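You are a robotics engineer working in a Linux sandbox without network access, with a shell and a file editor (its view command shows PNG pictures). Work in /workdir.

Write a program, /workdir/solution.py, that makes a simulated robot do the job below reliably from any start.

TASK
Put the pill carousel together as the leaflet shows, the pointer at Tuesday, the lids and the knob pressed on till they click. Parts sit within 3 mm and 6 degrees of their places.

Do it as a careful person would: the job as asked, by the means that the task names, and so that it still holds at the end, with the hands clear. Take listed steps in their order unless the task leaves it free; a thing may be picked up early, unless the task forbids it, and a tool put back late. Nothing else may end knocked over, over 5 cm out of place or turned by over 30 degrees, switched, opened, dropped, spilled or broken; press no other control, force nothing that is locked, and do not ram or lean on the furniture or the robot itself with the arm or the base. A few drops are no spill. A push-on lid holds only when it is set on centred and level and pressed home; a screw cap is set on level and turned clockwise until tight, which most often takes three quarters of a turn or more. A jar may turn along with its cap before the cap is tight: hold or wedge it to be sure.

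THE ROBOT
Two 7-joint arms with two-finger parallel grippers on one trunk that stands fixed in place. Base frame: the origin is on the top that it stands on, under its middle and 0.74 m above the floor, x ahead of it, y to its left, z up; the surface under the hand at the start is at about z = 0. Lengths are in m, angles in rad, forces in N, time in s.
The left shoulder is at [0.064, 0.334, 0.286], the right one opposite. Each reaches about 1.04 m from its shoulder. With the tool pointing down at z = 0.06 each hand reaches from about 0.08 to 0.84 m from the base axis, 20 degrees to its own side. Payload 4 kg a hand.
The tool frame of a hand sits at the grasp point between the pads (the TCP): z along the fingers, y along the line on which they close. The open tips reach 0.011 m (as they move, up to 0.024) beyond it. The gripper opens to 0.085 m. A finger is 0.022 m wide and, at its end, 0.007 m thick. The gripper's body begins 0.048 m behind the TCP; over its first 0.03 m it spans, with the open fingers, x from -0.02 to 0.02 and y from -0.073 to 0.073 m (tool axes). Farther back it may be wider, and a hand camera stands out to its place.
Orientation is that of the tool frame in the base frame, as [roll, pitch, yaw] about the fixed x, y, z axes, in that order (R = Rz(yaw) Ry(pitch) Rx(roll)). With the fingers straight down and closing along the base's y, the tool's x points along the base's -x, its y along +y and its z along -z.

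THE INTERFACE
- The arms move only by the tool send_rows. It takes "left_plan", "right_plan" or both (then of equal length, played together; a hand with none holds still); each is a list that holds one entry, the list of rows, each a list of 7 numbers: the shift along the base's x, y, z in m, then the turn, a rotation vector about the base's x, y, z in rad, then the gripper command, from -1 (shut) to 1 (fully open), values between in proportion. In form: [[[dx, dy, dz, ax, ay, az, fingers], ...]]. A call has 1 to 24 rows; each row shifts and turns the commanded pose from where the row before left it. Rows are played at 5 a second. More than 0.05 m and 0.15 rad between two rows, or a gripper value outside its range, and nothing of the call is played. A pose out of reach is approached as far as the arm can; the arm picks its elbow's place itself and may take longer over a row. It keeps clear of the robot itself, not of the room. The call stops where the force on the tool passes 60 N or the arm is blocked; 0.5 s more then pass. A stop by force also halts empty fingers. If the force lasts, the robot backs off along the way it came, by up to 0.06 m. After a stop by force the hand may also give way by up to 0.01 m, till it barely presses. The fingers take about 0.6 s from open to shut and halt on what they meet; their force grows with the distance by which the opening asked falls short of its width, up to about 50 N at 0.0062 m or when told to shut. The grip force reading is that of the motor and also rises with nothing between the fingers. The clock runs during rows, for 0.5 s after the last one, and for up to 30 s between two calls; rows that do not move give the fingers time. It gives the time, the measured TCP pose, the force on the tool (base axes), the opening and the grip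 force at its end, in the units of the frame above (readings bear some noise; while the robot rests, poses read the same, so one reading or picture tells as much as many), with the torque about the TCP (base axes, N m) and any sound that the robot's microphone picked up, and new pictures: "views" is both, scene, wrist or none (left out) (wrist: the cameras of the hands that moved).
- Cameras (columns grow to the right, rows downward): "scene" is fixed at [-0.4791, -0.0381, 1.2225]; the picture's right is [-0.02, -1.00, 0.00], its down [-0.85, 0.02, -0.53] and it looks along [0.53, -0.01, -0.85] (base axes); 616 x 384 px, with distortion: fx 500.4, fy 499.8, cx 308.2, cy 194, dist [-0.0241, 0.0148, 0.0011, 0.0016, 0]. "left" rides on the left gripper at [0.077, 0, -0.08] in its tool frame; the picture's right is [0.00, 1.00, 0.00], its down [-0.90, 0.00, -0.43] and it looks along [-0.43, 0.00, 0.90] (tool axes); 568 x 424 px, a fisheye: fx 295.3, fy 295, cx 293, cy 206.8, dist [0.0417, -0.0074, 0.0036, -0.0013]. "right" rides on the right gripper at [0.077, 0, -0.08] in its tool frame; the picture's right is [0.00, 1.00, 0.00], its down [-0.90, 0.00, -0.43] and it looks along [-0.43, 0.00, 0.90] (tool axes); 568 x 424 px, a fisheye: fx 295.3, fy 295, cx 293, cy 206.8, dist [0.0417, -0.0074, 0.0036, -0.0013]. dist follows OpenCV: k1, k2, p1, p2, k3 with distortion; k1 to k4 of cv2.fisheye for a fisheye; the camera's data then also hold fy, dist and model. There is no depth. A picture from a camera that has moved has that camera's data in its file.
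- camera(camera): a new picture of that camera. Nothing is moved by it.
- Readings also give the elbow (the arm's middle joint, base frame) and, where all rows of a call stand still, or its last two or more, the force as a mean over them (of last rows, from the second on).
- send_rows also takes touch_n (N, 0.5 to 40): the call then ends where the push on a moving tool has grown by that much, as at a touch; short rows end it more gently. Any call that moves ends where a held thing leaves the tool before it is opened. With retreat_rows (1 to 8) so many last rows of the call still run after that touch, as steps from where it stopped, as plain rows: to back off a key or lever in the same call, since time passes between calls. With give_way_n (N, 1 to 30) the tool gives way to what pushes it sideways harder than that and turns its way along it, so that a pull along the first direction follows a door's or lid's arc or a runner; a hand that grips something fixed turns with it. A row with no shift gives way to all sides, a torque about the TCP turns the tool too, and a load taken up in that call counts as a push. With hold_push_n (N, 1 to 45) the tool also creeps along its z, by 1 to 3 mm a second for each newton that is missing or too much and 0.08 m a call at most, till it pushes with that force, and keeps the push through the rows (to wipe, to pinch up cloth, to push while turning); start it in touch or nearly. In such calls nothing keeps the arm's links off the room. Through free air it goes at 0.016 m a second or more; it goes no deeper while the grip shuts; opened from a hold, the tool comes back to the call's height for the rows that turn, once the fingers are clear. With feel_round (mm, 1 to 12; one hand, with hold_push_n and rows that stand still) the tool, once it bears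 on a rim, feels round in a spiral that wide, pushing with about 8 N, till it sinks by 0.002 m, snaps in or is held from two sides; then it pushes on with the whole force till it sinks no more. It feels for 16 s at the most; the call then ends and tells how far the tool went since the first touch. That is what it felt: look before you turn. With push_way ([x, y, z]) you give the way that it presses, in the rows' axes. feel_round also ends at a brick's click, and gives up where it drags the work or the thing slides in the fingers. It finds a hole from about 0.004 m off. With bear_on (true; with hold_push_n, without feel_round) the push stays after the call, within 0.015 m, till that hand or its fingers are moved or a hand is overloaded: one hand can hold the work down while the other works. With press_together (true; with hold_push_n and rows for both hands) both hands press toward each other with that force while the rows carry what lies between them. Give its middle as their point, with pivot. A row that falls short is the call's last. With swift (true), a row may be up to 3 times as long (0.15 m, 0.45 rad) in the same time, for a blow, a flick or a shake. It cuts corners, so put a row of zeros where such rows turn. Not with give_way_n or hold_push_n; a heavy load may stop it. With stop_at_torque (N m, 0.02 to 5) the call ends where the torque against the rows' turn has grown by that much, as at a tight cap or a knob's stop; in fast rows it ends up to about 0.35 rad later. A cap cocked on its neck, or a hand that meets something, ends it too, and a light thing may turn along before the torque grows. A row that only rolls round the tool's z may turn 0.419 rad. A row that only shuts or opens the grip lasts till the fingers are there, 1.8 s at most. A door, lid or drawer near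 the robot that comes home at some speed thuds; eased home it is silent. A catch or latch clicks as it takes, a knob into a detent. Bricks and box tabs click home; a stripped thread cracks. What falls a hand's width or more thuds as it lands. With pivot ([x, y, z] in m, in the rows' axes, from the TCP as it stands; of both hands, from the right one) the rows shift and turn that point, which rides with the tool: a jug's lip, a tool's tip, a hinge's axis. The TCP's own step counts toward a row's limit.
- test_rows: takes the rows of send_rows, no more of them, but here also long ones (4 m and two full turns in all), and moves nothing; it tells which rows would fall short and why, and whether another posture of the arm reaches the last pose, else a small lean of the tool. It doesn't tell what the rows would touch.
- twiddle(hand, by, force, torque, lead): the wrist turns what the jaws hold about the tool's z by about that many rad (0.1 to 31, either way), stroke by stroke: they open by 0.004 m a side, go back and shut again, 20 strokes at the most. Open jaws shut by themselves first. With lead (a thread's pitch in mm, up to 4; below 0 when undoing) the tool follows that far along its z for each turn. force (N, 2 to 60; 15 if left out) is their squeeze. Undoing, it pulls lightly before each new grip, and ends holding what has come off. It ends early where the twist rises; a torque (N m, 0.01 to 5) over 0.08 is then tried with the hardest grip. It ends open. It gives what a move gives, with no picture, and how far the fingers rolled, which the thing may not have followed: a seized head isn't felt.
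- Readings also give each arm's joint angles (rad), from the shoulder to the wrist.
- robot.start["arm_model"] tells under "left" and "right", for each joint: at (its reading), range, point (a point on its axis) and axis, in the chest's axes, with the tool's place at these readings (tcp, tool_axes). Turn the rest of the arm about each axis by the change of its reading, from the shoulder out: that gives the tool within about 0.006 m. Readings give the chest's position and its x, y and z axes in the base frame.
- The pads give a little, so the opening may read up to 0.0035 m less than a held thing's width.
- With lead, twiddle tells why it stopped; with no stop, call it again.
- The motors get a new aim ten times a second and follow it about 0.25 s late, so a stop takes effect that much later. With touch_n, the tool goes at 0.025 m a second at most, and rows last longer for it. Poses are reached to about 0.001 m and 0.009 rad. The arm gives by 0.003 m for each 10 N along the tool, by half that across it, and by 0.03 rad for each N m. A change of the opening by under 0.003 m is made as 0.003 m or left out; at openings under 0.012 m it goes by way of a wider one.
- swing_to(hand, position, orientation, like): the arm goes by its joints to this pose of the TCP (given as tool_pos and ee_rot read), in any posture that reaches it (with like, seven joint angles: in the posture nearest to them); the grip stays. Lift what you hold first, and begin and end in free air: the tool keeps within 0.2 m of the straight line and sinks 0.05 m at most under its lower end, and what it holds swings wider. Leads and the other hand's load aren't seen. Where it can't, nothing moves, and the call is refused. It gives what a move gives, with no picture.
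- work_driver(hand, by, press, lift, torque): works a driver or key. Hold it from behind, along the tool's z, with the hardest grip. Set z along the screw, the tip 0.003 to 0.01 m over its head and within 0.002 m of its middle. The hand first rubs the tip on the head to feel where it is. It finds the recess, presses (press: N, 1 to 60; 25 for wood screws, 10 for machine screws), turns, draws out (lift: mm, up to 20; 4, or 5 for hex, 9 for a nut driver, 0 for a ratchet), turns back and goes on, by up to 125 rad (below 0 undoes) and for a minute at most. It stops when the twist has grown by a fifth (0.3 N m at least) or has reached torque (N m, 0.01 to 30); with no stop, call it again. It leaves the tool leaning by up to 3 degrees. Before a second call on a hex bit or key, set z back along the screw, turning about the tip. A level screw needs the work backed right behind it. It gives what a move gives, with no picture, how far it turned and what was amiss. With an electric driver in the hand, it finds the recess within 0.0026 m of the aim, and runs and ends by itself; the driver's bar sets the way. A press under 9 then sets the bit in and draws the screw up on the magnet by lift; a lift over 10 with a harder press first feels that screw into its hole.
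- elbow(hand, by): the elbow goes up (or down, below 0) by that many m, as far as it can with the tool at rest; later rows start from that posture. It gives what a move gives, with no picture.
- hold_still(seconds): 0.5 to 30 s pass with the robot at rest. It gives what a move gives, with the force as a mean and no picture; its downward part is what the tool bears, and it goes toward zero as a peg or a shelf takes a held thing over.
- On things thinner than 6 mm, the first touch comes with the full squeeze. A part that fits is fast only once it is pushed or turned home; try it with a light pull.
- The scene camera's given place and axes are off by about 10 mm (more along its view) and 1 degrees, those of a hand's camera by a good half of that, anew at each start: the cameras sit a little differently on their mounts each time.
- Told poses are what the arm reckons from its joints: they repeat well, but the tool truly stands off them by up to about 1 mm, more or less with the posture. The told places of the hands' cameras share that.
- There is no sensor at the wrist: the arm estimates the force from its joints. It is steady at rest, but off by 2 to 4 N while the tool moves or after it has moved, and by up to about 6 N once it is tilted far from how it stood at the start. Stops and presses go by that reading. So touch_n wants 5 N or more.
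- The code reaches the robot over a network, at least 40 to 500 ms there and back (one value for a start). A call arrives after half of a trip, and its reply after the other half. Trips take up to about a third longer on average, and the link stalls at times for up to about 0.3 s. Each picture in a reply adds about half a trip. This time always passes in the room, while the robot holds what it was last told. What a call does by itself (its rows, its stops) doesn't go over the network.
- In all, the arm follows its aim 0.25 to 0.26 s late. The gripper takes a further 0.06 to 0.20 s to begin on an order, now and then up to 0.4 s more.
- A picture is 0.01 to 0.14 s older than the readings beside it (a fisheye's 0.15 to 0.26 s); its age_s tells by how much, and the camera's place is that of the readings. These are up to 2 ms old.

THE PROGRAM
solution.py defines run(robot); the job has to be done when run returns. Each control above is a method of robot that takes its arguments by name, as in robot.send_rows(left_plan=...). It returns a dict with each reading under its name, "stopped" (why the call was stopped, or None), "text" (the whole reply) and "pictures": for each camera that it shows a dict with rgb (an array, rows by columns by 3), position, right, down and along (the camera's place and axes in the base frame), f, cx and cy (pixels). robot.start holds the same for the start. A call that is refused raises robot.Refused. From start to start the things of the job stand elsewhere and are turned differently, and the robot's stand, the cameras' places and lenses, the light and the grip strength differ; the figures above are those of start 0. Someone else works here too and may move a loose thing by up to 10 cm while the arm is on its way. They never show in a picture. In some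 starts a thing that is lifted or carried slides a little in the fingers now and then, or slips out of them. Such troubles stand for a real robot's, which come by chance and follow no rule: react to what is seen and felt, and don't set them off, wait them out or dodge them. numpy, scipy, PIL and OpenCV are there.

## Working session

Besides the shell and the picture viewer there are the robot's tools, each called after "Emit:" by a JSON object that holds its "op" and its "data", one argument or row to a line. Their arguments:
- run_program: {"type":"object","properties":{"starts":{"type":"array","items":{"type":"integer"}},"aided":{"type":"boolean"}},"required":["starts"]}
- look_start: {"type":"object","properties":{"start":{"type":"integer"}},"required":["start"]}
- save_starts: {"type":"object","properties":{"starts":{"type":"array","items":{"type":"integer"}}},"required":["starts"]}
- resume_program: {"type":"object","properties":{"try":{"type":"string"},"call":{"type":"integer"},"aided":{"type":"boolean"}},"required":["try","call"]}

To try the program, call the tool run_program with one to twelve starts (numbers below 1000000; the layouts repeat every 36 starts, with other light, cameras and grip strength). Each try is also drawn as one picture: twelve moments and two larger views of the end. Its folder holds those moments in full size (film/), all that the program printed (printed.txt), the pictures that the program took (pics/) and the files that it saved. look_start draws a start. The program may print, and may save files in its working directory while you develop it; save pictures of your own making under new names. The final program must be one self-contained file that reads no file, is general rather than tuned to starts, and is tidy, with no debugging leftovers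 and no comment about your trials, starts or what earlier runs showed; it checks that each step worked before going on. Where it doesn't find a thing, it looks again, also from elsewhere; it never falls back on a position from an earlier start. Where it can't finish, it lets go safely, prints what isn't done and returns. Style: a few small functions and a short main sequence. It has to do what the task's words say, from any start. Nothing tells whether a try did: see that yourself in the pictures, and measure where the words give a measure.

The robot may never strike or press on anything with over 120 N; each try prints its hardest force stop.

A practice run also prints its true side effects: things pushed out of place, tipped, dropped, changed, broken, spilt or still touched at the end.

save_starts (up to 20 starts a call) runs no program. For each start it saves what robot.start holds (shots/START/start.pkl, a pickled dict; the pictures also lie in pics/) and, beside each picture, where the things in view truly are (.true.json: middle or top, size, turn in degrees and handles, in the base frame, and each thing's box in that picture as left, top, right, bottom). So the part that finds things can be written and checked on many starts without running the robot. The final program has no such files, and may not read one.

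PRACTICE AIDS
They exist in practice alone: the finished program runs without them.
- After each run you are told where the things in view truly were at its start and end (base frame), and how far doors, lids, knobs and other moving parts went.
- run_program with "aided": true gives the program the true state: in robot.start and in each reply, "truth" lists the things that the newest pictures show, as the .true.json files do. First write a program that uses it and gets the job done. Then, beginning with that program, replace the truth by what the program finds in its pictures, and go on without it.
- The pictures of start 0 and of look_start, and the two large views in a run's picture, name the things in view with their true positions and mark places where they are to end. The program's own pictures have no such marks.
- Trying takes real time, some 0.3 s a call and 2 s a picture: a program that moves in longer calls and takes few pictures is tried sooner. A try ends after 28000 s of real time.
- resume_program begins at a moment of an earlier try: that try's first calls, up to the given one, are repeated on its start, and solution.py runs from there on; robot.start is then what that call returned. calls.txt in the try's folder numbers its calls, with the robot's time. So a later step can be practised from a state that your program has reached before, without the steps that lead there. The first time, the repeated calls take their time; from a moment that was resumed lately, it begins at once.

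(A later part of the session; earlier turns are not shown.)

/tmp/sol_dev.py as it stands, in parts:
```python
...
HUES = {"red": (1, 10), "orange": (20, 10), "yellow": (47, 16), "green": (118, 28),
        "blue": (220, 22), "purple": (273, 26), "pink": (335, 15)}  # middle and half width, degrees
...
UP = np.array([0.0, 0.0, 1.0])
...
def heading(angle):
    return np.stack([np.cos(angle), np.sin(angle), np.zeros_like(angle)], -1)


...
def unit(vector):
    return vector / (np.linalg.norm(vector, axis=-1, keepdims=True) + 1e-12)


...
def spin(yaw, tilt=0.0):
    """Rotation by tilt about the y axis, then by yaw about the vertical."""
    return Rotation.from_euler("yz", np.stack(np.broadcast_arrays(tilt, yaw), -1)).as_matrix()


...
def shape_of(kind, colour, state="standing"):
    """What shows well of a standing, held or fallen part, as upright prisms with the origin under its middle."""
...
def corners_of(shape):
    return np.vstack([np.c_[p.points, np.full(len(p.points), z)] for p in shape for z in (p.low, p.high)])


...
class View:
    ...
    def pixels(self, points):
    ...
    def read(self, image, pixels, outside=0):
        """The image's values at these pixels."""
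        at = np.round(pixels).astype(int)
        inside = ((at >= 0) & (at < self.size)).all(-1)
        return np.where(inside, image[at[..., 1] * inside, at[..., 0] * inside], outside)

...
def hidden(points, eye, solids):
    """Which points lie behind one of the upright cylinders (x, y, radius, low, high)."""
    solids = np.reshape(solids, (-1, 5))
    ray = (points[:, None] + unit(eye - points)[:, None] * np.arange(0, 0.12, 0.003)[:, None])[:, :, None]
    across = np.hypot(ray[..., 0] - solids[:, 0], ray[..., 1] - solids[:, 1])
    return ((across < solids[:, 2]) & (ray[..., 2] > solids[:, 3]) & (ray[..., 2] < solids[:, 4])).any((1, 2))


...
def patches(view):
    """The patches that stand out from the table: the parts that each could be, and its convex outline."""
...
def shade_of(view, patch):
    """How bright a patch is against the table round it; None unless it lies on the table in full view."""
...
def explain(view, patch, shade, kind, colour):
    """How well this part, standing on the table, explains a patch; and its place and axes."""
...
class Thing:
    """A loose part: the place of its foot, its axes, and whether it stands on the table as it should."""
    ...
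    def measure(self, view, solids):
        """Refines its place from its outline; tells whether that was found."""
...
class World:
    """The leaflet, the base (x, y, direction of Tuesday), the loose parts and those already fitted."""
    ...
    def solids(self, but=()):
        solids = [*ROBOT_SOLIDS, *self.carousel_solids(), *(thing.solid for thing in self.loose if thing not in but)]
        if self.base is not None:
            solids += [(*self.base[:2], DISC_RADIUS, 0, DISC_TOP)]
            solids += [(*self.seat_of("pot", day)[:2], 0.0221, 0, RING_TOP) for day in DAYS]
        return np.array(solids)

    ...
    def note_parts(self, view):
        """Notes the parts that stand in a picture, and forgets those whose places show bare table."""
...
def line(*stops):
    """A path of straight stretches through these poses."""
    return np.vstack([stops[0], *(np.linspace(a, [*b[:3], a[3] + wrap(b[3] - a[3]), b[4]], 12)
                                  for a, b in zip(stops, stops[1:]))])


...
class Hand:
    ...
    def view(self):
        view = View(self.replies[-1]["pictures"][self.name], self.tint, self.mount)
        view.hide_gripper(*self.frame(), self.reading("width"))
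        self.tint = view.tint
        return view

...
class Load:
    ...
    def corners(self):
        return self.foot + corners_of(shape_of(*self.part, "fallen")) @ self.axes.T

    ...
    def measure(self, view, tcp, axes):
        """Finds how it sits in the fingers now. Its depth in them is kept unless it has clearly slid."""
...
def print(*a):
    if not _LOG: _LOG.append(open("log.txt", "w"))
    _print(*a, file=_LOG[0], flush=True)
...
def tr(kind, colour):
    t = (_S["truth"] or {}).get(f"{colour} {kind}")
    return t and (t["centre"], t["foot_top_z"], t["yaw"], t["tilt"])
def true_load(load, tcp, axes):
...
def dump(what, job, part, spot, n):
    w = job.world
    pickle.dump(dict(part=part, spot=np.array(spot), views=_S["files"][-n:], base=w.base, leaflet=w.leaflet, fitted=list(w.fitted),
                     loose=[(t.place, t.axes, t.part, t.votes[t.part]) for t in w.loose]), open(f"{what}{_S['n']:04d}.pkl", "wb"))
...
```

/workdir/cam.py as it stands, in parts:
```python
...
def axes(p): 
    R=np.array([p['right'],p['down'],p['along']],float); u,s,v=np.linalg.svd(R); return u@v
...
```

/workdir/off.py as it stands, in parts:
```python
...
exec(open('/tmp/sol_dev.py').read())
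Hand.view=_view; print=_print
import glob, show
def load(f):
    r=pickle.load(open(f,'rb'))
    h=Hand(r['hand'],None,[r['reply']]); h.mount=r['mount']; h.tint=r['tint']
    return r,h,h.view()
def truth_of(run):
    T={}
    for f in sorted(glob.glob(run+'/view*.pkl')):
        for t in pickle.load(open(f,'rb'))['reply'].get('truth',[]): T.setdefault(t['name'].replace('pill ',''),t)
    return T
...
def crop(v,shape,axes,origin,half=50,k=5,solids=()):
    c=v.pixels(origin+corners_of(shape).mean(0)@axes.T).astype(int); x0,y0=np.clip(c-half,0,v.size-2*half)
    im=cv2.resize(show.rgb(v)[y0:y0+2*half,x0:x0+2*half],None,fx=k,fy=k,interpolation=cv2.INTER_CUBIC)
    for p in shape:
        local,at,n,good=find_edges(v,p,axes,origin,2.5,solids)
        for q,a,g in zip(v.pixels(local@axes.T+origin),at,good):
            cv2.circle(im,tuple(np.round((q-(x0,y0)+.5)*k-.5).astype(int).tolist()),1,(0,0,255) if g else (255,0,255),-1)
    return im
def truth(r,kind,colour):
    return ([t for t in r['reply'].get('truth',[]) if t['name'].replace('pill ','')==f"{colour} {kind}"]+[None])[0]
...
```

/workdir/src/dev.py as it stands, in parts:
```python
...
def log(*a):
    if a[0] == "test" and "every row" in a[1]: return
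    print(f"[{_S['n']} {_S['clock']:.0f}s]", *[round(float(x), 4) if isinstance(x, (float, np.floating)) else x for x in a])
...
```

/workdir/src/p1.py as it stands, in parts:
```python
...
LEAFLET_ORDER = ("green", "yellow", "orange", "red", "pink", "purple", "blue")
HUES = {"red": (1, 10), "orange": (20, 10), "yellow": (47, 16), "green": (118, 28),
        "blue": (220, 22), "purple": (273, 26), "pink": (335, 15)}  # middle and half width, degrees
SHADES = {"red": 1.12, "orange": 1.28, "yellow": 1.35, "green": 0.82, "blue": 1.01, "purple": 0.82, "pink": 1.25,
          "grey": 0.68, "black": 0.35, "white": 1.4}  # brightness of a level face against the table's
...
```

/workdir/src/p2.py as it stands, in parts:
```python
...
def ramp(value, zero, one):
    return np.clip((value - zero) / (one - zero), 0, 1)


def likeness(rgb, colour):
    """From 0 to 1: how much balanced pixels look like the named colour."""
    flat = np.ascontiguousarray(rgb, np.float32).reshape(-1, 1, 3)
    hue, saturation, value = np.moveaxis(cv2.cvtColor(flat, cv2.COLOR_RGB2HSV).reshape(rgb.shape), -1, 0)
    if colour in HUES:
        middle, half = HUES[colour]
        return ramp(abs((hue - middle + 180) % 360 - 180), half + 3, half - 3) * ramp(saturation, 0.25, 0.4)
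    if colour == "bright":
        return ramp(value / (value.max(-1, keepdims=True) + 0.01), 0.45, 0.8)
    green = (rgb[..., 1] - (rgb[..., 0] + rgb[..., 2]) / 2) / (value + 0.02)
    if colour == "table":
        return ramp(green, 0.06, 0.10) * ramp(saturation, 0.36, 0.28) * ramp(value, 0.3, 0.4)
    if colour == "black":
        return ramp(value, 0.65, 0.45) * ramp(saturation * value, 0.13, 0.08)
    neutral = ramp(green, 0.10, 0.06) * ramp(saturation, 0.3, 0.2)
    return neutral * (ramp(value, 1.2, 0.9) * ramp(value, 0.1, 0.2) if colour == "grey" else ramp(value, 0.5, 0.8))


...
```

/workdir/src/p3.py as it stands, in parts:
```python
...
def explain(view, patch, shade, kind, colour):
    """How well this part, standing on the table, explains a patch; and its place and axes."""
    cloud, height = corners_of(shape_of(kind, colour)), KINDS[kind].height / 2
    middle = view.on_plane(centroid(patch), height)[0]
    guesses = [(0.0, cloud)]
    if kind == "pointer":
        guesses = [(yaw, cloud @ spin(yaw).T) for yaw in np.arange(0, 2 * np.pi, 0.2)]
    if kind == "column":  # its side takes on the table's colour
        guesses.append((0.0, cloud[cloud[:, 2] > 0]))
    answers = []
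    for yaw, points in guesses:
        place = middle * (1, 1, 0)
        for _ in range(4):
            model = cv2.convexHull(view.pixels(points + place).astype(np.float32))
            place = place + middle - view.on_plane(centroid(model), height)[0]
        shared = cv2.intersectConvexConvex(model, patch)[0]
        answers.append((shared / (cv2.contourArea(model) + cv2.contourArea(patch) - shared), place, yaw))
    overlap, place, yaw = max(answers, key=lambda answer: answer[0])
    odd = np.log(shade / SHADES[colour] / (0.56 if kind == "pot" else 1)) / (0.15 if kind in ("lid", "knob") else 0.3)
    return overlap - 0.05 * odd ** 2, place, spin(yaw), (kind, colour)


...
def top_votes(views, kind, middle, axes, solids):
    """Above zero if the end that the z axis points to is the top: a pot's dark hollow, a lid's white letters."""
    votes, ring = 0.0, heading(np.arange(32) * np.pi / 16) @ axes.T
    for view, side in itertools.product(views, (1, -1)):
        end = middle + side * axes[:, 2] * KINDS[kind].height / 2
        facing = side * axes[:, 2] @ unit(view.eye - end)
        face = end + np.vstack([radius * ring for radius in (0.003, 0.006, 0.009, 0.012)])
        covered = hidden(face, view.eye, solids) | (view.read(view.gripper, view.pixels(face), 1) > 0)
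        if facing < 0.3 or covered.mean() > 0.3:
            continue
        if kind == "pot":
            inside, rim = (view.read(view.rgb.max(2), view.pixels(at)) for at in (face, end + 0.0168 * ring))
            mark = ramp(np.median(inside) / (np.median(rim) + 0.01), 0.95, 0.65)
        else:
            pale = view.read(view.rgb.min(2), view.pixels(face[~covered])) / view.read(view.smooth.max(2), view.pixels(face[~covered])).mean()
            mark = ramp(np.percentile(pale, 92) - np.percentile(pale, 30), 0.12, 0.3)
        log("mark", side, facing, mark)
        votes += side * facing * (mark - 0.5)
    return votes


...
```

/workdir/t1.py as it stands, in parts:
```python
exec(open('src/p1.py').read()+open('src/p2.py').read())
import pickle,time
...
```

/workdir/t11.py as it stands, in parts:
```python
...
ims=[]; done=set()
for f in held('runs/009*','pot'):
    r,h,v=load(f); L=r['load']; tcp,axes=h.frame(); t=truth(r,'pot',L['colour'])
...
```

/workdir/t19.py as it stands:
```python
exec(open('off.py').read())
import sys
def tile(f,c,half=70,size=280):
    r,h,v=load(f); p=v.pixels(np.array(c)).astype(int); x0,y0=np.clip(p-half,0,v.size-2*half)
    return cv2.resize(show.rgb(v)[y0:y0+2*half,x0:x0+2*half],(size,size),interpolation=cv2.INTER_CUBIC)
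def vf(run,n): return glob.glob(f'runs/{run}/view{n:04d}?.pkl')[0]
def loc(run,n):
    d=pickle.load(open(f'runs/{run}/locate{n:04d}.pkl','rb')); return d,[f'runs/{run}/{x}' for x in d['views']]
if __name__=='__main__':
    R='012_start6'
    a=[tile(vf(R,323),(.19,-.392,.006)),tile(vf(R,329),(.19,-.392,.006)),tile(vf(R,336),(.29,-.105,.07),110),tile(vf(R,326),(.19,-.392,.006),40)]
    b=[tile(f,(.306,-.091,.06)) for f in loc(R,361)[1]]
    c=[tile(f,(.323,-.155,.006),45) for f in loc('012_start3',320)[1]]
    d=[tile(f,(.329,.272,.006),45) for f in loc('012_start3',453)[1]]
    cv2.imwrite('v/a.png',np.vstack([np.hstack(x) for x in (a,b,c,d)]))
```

View /workdir/v/a.png

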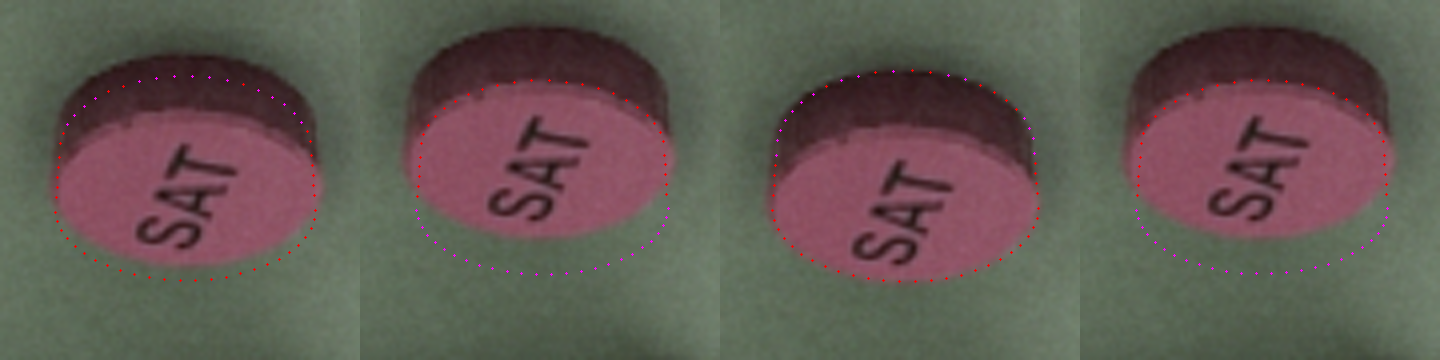

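```bash
cd /workdir && cat > t21.py <<'EOF'
exec(open('off.py').read())
import json,collections
S=collections.defaultdict(list)
def add(key,colour,v,hull):
    m=cv2.erode(cv2.fillConvexPoly(np.zeros_like(v.gripper),hull,1)&(1-v.gripper),None,iterations=2)>0
    hsv=cv2.cvtColor(v.smooth,cv2.COLOR_RGB2HSV)[m]
    if len(hsv)>60: S[(colour,key)].append(hsv)
for run in sorted(glob.glob('runs/0*_start*')):
    fs=sorted(glob.glob(run+'/view*.pkl'))
    if run<'runs/009': continue
    for f in fs[::2][:45]:
        r,h,v=load(f)
        if not h.mount.any() or r['load']: continue
        for t in r['reply'].get('truth',[]):
            colour,kind=t['name'].replace('pill ','').split()
            if colour in HUES and t['tilt']<2 and t['foot_top_z'][0]<.002 and np.linalg.norm(t['centre']-v.eye)<.42:
                th=Thing(np.array([*t['centre'][:2],0]),np.eye(3),(kind,colour)); px=v.pixels(th.corners)
                if (px<5).any() or (px>v.size-5).any(): continue
                w=World(r['leaflet']); w.base=r['base']; w.fitted=r['fitted']
                oth=[Thing(np.array([*q['centre'][:2],0]),np.eye(3),tuple(q['name'].replace('pill ','').split()[::-1])).solid for q in r['reply']['truth'] if q is not t and 'base' not in q['name']]
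                if hidden(th.corners[::6],v.eye,[*w.solids(),*oth]).any(): continue
                add((run[5:],h.name[0]),colour,v,cv2.convexHull(np.round(px).astype(np.int32)))
pickle.dump(dict(S),open('hsv.pkl','wb'))
for c in HUES:
    rows=[]
    for (colour,key),l in S.items():
        if colour!=c: continue
        a=np.vstack(l); a=a[a[:,2]>.12]; hh=(a[:,0]-HUES[c][0]+180)%360-180+HUES[c][0]
        rows.append([*np.percentile(hh,[8,50,92]),*np.percentile(a[:,1],[8,50,92])])
    rows=np.array(rows); print(c,len(rows),'hue8',rows[:,0].min().round(),'med',rows[:,1].min().round(),rows[:,1].max().round(),'hue92',rows[:,2].max().round(),' sat8',rows[:,3].min().round(2),'med',rows[:,4].min().round(2),rows[:,4].max().round(2),'sat92',rows[:,5].max().round(2))
EOF
time python3 t21.py
```

```text
red 30 hue8 0.0 med 3.0 7.0 hue92 29.0  sat8 0.19 med 0.41 0.88 sat92 0.99
orange 24 hue8 9.0 med 18.0 24.0 hue92 31.0  sat8 0.35 med 0.58 0.87 sat92 0.99
yellow 26 hue8 38.0 med 44.0 49.0 hue92 55.0  sat8 0.39 med 0.48 0.94 sat92 1.0
green 20 hue8 100.0 med 113.0 119.0 hue92 128.0  sat8 0.12 med 0.31 0.6 sat92 0.87
blue 31 hue8 193.0 med 217.0 222.0 hue92 228.0  sat8 0.13 med 0.33 0.82 sat92 0.95
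purple 28 hue8 168.0 med 266.0 276.0 hue92 284.0  sat8 0.04 med 0.24 0.54 sat92 0.84
pink 22 hue8 338.0 med 342.0 352.0 hue92 390.0  sat8 0.23 med 0.37 0.57 sat92 0.72
real	0m13.071s
user	0m12.346s
sys	0m2.316s
```

```bash
cd /workdir && cat > t22.py <<'EOF'
import pickle,numpy as np,cv2
S=pickle.load(open('hsv.pkl','rb'))
import colorsys
cols=['pink','red','orange','yellow','green','blue','purple']; im=np.zeros((330,1440,3),np.float32)
for i,c in enumerate(cols):
    H=np.zeros((330,1440))
    for (colour,key),l in S.items():
        if colour!=c: continue
        a=np.vstack(l); a=a[a[:,2]>.15]
        h,_,_=np.histogram2d(1-a[:,1],(a[:,0]+60)%360,bins=(55,240),range=((0,1),(0,360))); h=cv2.GaussianBlur(h,(0,0),.6)
        H=np.maximum(H,cv2.resize(h/h.max(),(1440,330),interpolation=cv2.INTER_NEAREST))
    im+=np.clip(H*2,0,1)[...,None]**.8*np.array([(200,120,255),(0,0,255),(0,200,120),(0,255,255),(0,255,0),(255,100,0),(255,0,160)][i])
im=np.clip(im,0,255).astype(np.uint8)
for h in range(0,360,20):
    x=((h+60)%360)*4; cv2.line(im,(x,0),(x,330),(70,70,70)); cv2.putText(im,str(h),(x+2,325),0,.4,(255,255,255))
for s in (.2,.4,.6,.8): cv2.line(im,(0,int(330*(1-s))),(1440,int(330*(1-s))),(70,70,70)); cv2.putText(im,str(s),(2,int(330*(1-s))),0,.4,(255,255,255))
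cv2.imwrite('v/a.png',im)
for (c,key),l in sorted(S.items()):
    if c=='pink': a=np.vstack(l); a=a[a[:,1]>.25]; print(key[0][:3]+key[0][9:]+key[1],np.percentile((a[:,0]+180)%360+180,[10,50,85]).round(),end=' ')
EOF
python3 t22.py
```

```text
0095l [341. 344. 348.] 0100l [343. 346. 349.] 0101l [342. 346. 351.] 01011l [342. 345. 348.] 0102l [339. 343. 348.] 0102r [343. 346. 353.] 0103l [341. 344. 351.] 0111l [339. 344. 349.] 0111r [341. 345. 351.] 01111l [341. 345. 352.] 01111r [341. 350. 356.] 01114l [340. 345. 350.] 0112l [339. 343. 348.] 0112r [343. 346. 353.] 01120l [341. 345. 350.] 01120r [341. 343. 349.] 0120l [343. 345. 350.] 0123l [341. 344. 351.] 0123r [341. 342. 346.] 0124l [342. 345. 349.] 0124r [340. 344. 348.] 0126r [348. 351. 366.] 
```

View /workdir/v/a.png

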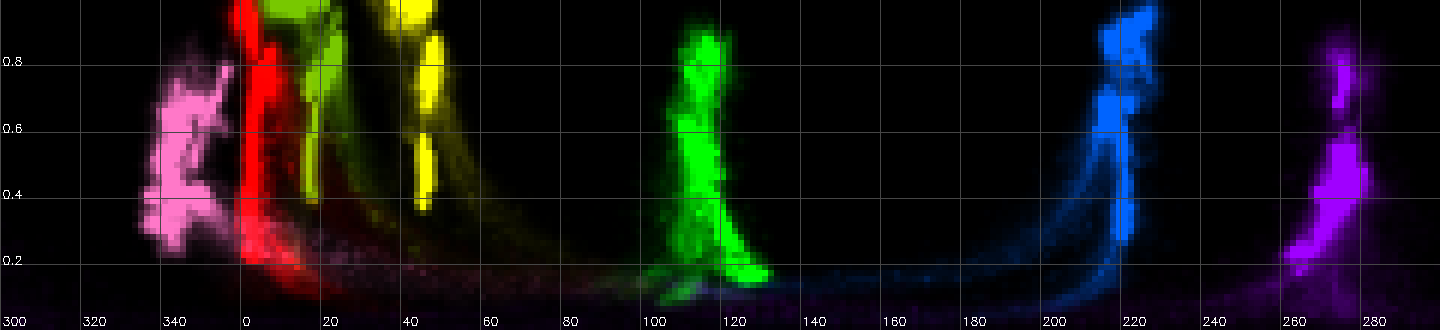

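```bash
cd /workdir && cat > t23.py <<'EOF'
# regression: detection + measure on saved views
exec(open('off.py').read())
import collections,sys
LOG=[]; log=lambda *a: LOG.append(a)
if len(sys.argv)>1: exec(sys.argv[1])
st=collections.Counter(); M=collections.defaultdict(list); rng=np.random.default_rng(0)
for run in sorted(glob.glob('runs/0*_start*')):
    if run[5:8] not in ('009','010','012'): continue
    for f in sorted(glob.glob(run+'/view*.pkl'))[:60]:
        r,h,v=load(f)
        if not h.mount.any() or r['load'] or not r['reply'].get('truth'): continue
        w=World(r['leaflet']); w.base=r['base']; w.fitted=r['fitted']
        T={tuple(t['name'].replace('pill ','').split()[::-1]):t for t in r['reply']['truth'] if 'base' not in t['name']}
        things={p:Thing(np.array([*t['centre'][:2],0])-(p[0]=='pointer')*.0163*heading(np.radians(t['yaw']-90)),spin(np.radians(t['yaw']-90)),p) for p,t in T.items() if t['tilt']<2 and t['foot_top_z'][0]<.002}
        w.note_parts(v)
        for t in w.loose:
            if t.part in things and np.linalg.norm(things[t.part].place-t.place)<.02: st['ok']+=1
            elif t.part in T or any(np.linalg.norm(q.place-t.place)<.02 for q in things.values()): st['false '+t.colour+t.kind]+=1
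        for p,t in things.items():
            px=v.pixels(t.corners)
            if (px<12).any() or (px>v.size-12).any() or v.read(cv2.dilate(v.gripper,None,iterations=8),px).any(): continue
            w2=World(r['leaflet']); w2.base=r['base']; w2.fitted=r['fitted']; w2.loose=list(things.values())
            d=np.linalg.norm(t.place-v.eye)
            if hidden(t.corners[::6],v.eye,w2.solids([t])).any(): continue
            if d<.48 and not any(q.part==p for q in w.loose): st['miss '+p[1]+p[0]]+=1
            if d<.24:
                q=Thing(t.place+np.r_[rng.normal(0,.004,2),0],t.axes,p); q.measure(v,w2.solids([t]))
                M[p[0]].append((LOG[-1][3],1000*np.linalg.norm((LOG[-1][1]+LOG[-1][2]*(1,1,0)-t.place)[:2]),p[1],f[5:]))
print(dict(st))
for k,l in M.items():
    a=np.array([x[:2] for x in l]); print(k,len(a),'share',np.percentile(a[:,0],[0,5,50]).round(2),'err',np.percentile(a[:,1],[50,95,100]).round(1),[(round(x[0],2),round(x[1],1),*x[2:]) for x in l if x[1]>4 or x[0]<.5][:6])
EOF
(python3 t23.py > /tmp/a.txt 2>&1 &) ; python3 t23.py 'HUES.update(red=(4,7),pink=(337,20))' > /tmp/b.txt 2>&1; sleep 3; sed 's/np.float64//g' /tmp/a.txt /tmp/b.txt
```

```text
{'ok': 844, 'miss greenpot': 25, 'miss redpot': 4, 'miss purplelid': 7, 'false blackpointer': 5, 'miss bluepot': 4, 'false greycolumn': 11, 'miss purplepot': 3, 'miss pinkpot': 1, 'false pinkpot': 1, 'false whiteknob': 2, 'miss bluelid': 1, 'false orangelid': 1, 'false orangepot': 1, 'miss greenlid': 1, 'false yellowpot': 1}
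pot 100 share [0.42 0.54 0.75] err [1.2 2.4 3.7] [((0.42), (0.9), 'purple', '010_start1/view135l.pkl'), ((0.48), (2.9), 'pink', '012_start4/view0165l.pkl'), ((0.49), (1.0), 'purple', '012_start6/view0189l.pkl')]
column 12 share [0.49 0.54 0.62] err [0.8 2.3 2.3] [((0.49), (2.3), 'grey', '012_start4/view0067l.pkl')]
lid 87 share [0.26 0.54 0.95] err [1.2 2.9 5. ] [((0.36), (3.0), 'purple', '010_start1/view270r.pkl'), ((0.47), (1.7), 'purple', '010_start1/view274r.pkl'), ((0.26), (5.0), 'purple', '012_start3/view0246r.pkl'), ((0.48), (2.2), 'purple', '012_start4/view0347l.pkl')]
pointer 13 share [0.62 0.66 0.8 ] err [1.  2.2 2.5] []
{'ok': 846, 'miss greenpot': 25, 'miss redpot': 4, 'miss purplelid': 7, 'false blackpointer': 5, 'miss bluepot': 4, 'false greycolumn': 11, 'miss purplepot': 3, 'false whiteknob': 2, 'miss bluelid': 1, 'false orangelid': 1, 'false orangepot': 1, 'miss greenlid': 1, 'false yellowpot': 1}
pot 100 share [0.42 0.55 0.75] err [1.2 2.4 3.7] [((0.42), (0.9), 'purple', '010_start1/view135l.pkl'), ((0.49), (2.9), 'pink', '012_start4/view0165l.pkl'), ((0.49), (1.0), 'purple', '012_start6/view0189l.pkl')]
column 12 share [0.49 0.54 0.62] err [0.8 2.3 2.3] [((0.49), (2.3), 'grey', '012_start4/view0067l.pkl')]
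lid 87 share [0.26 0.54 0.95] err [1.2 2.9 5. ] [((0.36), (3.0), 'purple', '010_start1/view270r.pkl'), ((0.47), (1.7), 'purple', '010_start1/view274r.pkl'), ((0.26), (5.0), 'purple', '012_start3/view0246r.pkl'), ((0.48), (2.2), 'purple', '012_start4/view0347l.pkl')]
pointer 13 share [0.62 0.66 0.8 ] err [1.  2.2 2.5] []
```

```bash
cd /workdir && cat > t24.py <<'EOF'
exec(open('t19.py').read().split("if __name__")[0])
ims=[]
for f,p in [('010_start1/view135l.pkl',('pot','purple')),('010_start1/view270r.pkl',('lid','purple')),('012_start3/view0246r.pkl',('lid','purple')),('012_start4/view0347l.pkl',('lid','purple')),('012_start4/view0165l.pkl',('pot','pink'))]:
    r,h,v=load('runs/'+f); t=truth(r,*p); pl=np.array([*t['centre'][:2],0])
    a=crop(v,shape_of(*p),np.eye(3),pl,45,3)
    c=v.pixels(pl+corners_of(shape_of(*p)).mean(0)).astype(int); x0,y0=np.clip(c-45,0,v.size-90)
    s=cv2.cvtColor(v.smooth,cv2.COLOR_RGB2HSV)[y0:y0+90,x0:x0+90,1]
    ims.append(np.vstack([a,cv2.resize(cv2.applyColorMap(np.uint8(np.clip(s*2,0,1)*255),cv2.COLORMAP_JET),(270,270),interpolation=0)]))
cv2.imwrite('v/a.png',np.hstack(ims))
EOF
python3 t24.py
```

```text
(no output)
```

View /workdir/v/a.png

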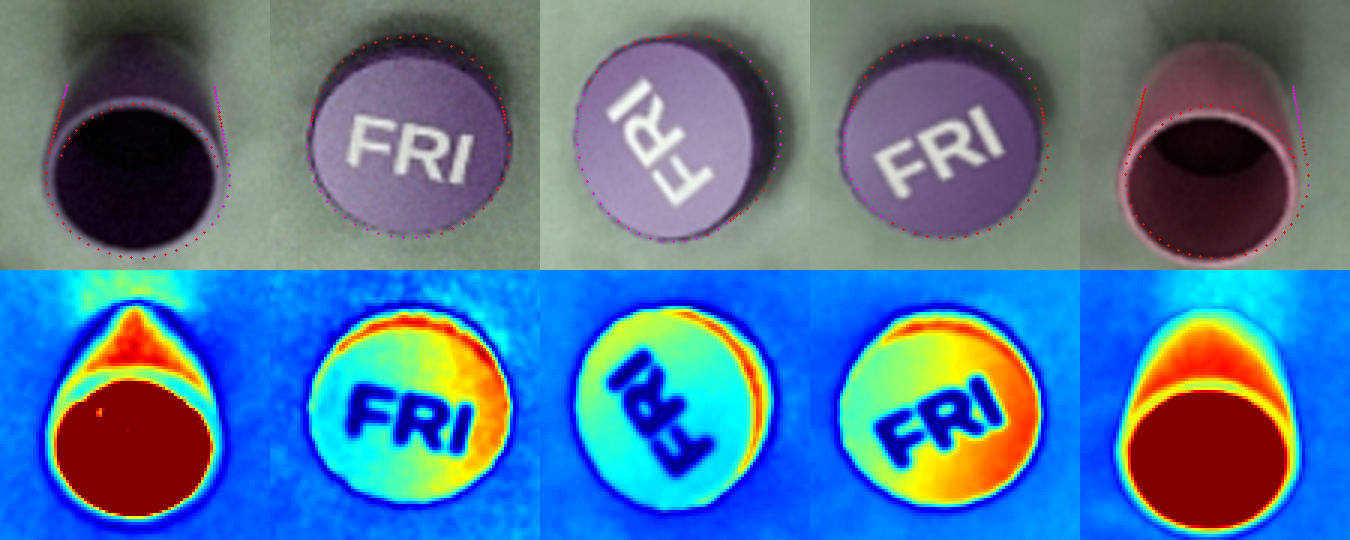

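```bash
cd /workdir && python3 - <<'EOF'
s=open('src/p1.py').read()
old=s[s.index('HUES = {'):s.index('SHADES =')]
new='''HUES = {"red": (4, 7, 0.3), "orange": (21, 10, 0.32), "yellow": (47, 16, 0.32), "green": (118, 28, 0.32),
        "blue": (220, 22, 0.27), "purple": (273, 26, 0.18), "pink": (337, 20, 0.24)}  # middle, half width, least saturation
'''
open('src/p1.py','w').write(s.replace(old,new))
s=open('src/p2.py').read()
s=s.replace('''        middle, half = HUES[colour]
        return ramp(abs((hue - middle + 180) % 360 - 180), half + 3, half - 3) * ramp(saturation, 0.25, 0.4)
''','''        middle, half, least = HUES[colour]
        vivid = ramp(saturation, least - 0.07, least + 0.07) * ramp(saturation * value, 0.02, 0.06)
        return ramp(abs((hue - middle + 180) % 360 - 180), half + 3, half - 3) * vivid
''')
open('src/p2.py','w').write(s)
EOF
python3 t23.py > /tmp/a.txt 2>&1 & (sleep 2; python3 t23.py 'HUES.update(purple=(273,26,.14),blue=(220,22,.22),green=(120,20,.29))' > /tmp/b.txt 2>&1); wait; sed 's/np.float64//g' /tmp/a.txt /tmp/b.txt
```

```text
{'ok': 853, 'miss greenpot': 25, 'miss redpot': 4, 'false blackpointer': 4, 'miss bluepot': 4, 'false greycolumn': 11, 'miss purplepot': 3, 'false orangelid': 1, 'false orangepot': 1, 'miss greenlid': 1, 'false yellowpot': 1}
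pot 100 share [0.55 0.64 0.79] err [1.2 2.4 3.7] []
column 12 share [0.49 0.54 0.62] err [0.8 2.3 2.3] [((0.49), (2.3), 'grey', '012_start4/view0067l.pkl')]
lid 87 share [0.79 0.85 0.95] err [1.1 2.8 3.3] []
pointer 13 share [0.62 0.66 0.8 ] err [1.  2.2 2.5] []
{'ok': 857, 'miss greenpot': 21, 'miss redpot': 4, 'false blackpointer': 4, 'miss bluepot': 4, 'false greycolumn': 11, 'miss purplepot': 3, 'false orangelid': 1, 'false orangepot': 1, 'false yellowpot': 1}
pot 100 share [0.55 0.64 0.79] err [1.2 2.4 3.7] []
column 12 share [0.49 0.54 0.62] err [0.8 2.3 2.3] [((0.49), (2.3), 'grey', '012_start4/view0067l.pkl')]
lid 87 share [0.81 0.86 0.95] err [1.1 2.7 3.3] []
pointer 13 share [0.62 0.66 0.8 ] err [1.  2.2 2.5] []
```

```bash
cd /workdir && sed -i 's/"green": (118, 28, 0.32)/"green": (120, 22, 0.3)/; s/"blue": (220, 22, 0.27), "purple": (273, 26, 0.18)/"blue": (220, 22, 0.24), "purple": (273, 26, 0.16)/' src/p1.py && cat > t25.py <<'EOF'
exec(open('t19.py').read().split("if __name__")[0])
ims=[]
for run in sorted(glob.glob('runs/0*_start*')):
    if run[5:8] not in ('009','010','012'): continue
    n=0; row=[]
    for f in sorted(glob.glob(run+'/view*.pkl'))[:24]:
        r,h,v=load(f); t=truth(r,'pot','green')
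        if not t or not h.mount.any() or t['foot_top_z'][0]>.002: continue
        c=np.array(t['centre']); px=v.pixels(c)
        if np.linalg.norm(c-v.eye)>.48 or (px<35).any() or (px>v.size-35).any(): continue
        w=World(r['leaflet']); best=None
        for parts,patch in patches(v):
            if ('pot','green') in parts and cv2.pointPolygonTest(patch,tuple(px),False)>0:
                sh=shade_of(v,patch); best=patch,sh and round(explain(v,patch,sh,'pot','green')[0],2),sh and round(float(sh),2)
        row.append(best and best[1])
        if not (best and best[1] and best[1]>.55) and n<2:
            n+=1; im=show.rgb(v).copy()
            if best: cv2.polylines(im,[np.int32(best[0])],True,(0,0,255))
            x0,y0=np.clip(px.astype(int)-45,0,v.size-90); im=cv2.resize(im[y0:y0+90,x0:x0+90],(180,180)); cv2.putText(im,str(best and best[1:]).replace('np.float64',''),(2,12),0,.4,(255,255,255)); ims.append(im)
    print(run,[x and float(x) for x in row])
ims=(ims+[ims[0]*0]*16)[:16]; cv2.imwrite('v/a.png',np.vstack([np.hstack(ims[:8]),np.hstack(ims[8:])]))
EOF
python3 t25.py
```

```text
runs/009_start5 [0.18000000715255737, 0.699999988079071, 0.9100000262260437, 0.4699999988079071]
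runs/009_start7 [None, 0.8600000143051147, 0.47999998927116394]
runs/010_start0 [-0.10999999940395355, None, 0.7400000095367432, 0.4699999988079071, 0.7300000190734863, 0.7599999904632568]
runs/010_start1 [-0.14000000059604645, 0.800000011920929, 0.4699999988079071, 0.4099999964237213]
runs/010_start11 [0.4099999964237213, 0.8500000238418579, 0.5199999809265137]
runs/010_start14 [0.6100000143051147, 0.9100000262260437, None, 0.4000000059604645]
runs/010_start2 [0.6299999952316284, 0.36000001430511475]
runs/010_start3 [0.25999999046325684, 0.9100000262260437, 0.6000000238418579]
runs/012_start0 [-0.07000000029802322]
runs/012_start3 [0.23000000417232513, 0.699999988079071, 0.800000011920929, None, 0.9100000262260437, None, 0.8999999761581421, 0.8999999761581421]
runs/012_start4 [None, 0.6700000166893005, None, None, None, 0.7900000214576721]
runs/012_start6 [0.27000001072883606, 0.8100000023841858, 0.7300000190734863, 0.699999988079071, 0.47999998927116394]
```

View /workdir/v/a.png

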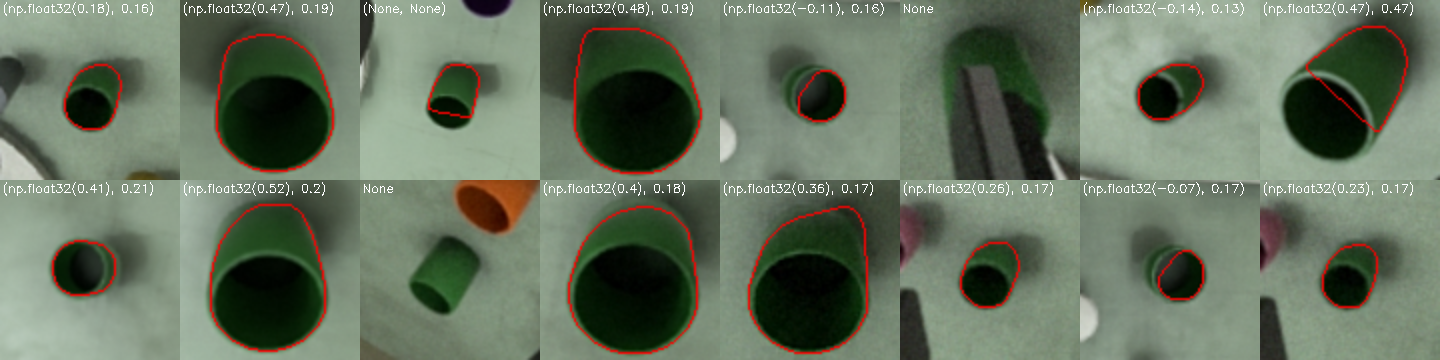

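```bash
cd /workdir && python3 - <<'EOF'
s=open('src/p3.py').read()
s=s.replace('''    return overlap - 0.05 * odd ** 2, place''','''    return overlap - 0.05 * (max(odd, -1.2) if kind == "pot" else odd) ** 2, place''')
old=s[s.index('            pale = view.read'):s.index('        log("mark"')]
new='''            inner = np.log(view.read(view.rgb.sum(2), view.pixels(face[~covered])) + 0.05)
            mark = ramp(np.ptp(np.percentile(inner, (6, 94))), 0.2, 0.5)
'''
s=s.replace(old,new).replace("a lid's white letters","a lid's letters")
open('src/p3.py','w').write(s)
EOF
cat > t26.py <<'EOF'
# features of lid faces: top (lids standing in hover/any close view) vs hollow side
exec(open('t19.py').read().split("if __name__")[0])
import collections
def feats(v,end,axes,kind='lid'):
    g=np.mgrid[-.013:.0131:.0008,-.013:.0131:.0008].reshape(2,-1).T; g=g[np.hypot(*g.T)<.013]
    px=v.pixels(end+np.c_[g,0*g[:,0]]@axes.T)
    if (px<3).any() or (px>v.size-4).any() or v.read(v.gripper,px).any(): return
    L=np.log(v.rgb.sum(2)+.05); band=cv2.GaussianBlur(L,(0,0),.9)-cv2.GaussianBlur(L,(0,0),2.5)
    a=v.read(L,px); rim=v.read(L,v.pixels(end+.0202*heading(np.arange(32)*np.pi/16)@axes.T)); near=v.read(L,v.pixels(end+.0165*heading(np.arange(32)*np.pi/16)@axes.T))
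    return np.ptp(np.percentile(a,(6,94))),v.read(band,px).std(),np.median(rim)-np.median(near)
F=collections.defaultdict(list)
for f in sorted(glob.glob('runs/01[012]_start*/view*.pkl')):
    r=pickle.load(open(f,'rb')); T=[t for t in r['reply'].get('truth',[]) if 'lid' in t['name'] and t['foot_top_z'][1]<.013 and np.linalg.norm(np.array(t['centre'])-r['reply']['pictures'][r['hand']]['position'])<.29]
    if not T or not r['mount'].any() or r['load']: continue
    r,h,v=load(f)
    for t in T:
        end=np.array([*t['centre'][:2],.012]); facing=unit(v.eye-end)[2]
        th=Thing(end*(1,1,0),np.eye(3),('lid',t['name'].split()[0]))
        if facing<.5 or not th.measure(v,[]): continue
        x=feats(v,th.place+.012*UP,np.eye(3))
        if x: F[(t['name'].split()[0],t['tilt']>90)].append(x)
for k in sorted(F): a=np.array(F[k]); print(k,len(a),*[np.percentile(a[:,i],[0,10,50,90,100]).round(2) for i in range(3)])
EOF
cp src/dev.py /tmp/dev_keep.py; sed -i 's/^Hand.view=_view; print=_print/Hand.view=_view; print=_print; log=lambda *a: None/' off.py; python3 t23.py > /tmp/a.txt 2>&1 & (sleep 2; python3 t26.py); wait; head -1 /tmp/a.txt
```

```text
('blue', False) 24 [0.52 0.65 0.8  1.01 1.13] [0.07 0.09 0.13 0.16 0.18] [-0.17 -0.16 -0.09 -0.03 -0.01]
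('blue', True) 4 [0.28 0.28 0.29 0.44 0.49] [0.01 0.01 0.02 0.03 0.04] [-0.02  0.    0.09  0.28  0.34]
('green', False) 13 [0.81 0.86 1.11 1.24 1.25] [0.1  0.11 0.15 0.18 0.19] [-0.13 -0.08 -0.    0.03  0.03]
('orange', False) 48 [0.39 0.42 0.53 0.8  1.01] [0.05 0.06 0.07 0.12 0.15] [-0.17 -0.09 -0.02  0.01  0.08]
('orange', True) 20 [0.2  0.26 0.53 1.14 1.35] [0.01 0.02 0.04 0.08 0.1 ] [0.2  0.32 0.42 0.67 0.89]
('purple', False) 41 [0.48 0.72 0.93 1.09 1.2 ] [0.08 0.11 0.15 0.18 0.2 ] [-0.21 -0.15 -0.06 -0.01  0.05]
('red', False) 19 [0.38 0.43 0.78 1.06 1.24] [0.05 0.06 0.11 0.17 0.19] [-0.22 -0.15 -0.11 -0.02 -0.02]
('red', True) 2 [0.2  0.21 0.25 0.28 0.29] [0.02 0.02 0.02 0.02 0.02] [0.32 0.32 0.36 0.39 0.4 ]
('yellow', False) 25 [0.61 0.65 0.86 1.32 1.49] [0.09 0.1  0.13 0.19 0.22] [-0.1  -0.06 -0.01  0.01  0.05]
('yellow', True) 5 [0.15 0.16 0.19 0.21 0.21] [0.01 0.01 0.01 0.01 0.01] [0.04 0.11 0.21 0.32 0.35]
{'ok': 885, 'false blackpointer': 4, 'miss greenpot': 6, 'false greycolumn': 11, 'false orangelid': 1, 'false orangepot': 1, 'miss greenlid': 1, 'false yellowpot': 1}
```

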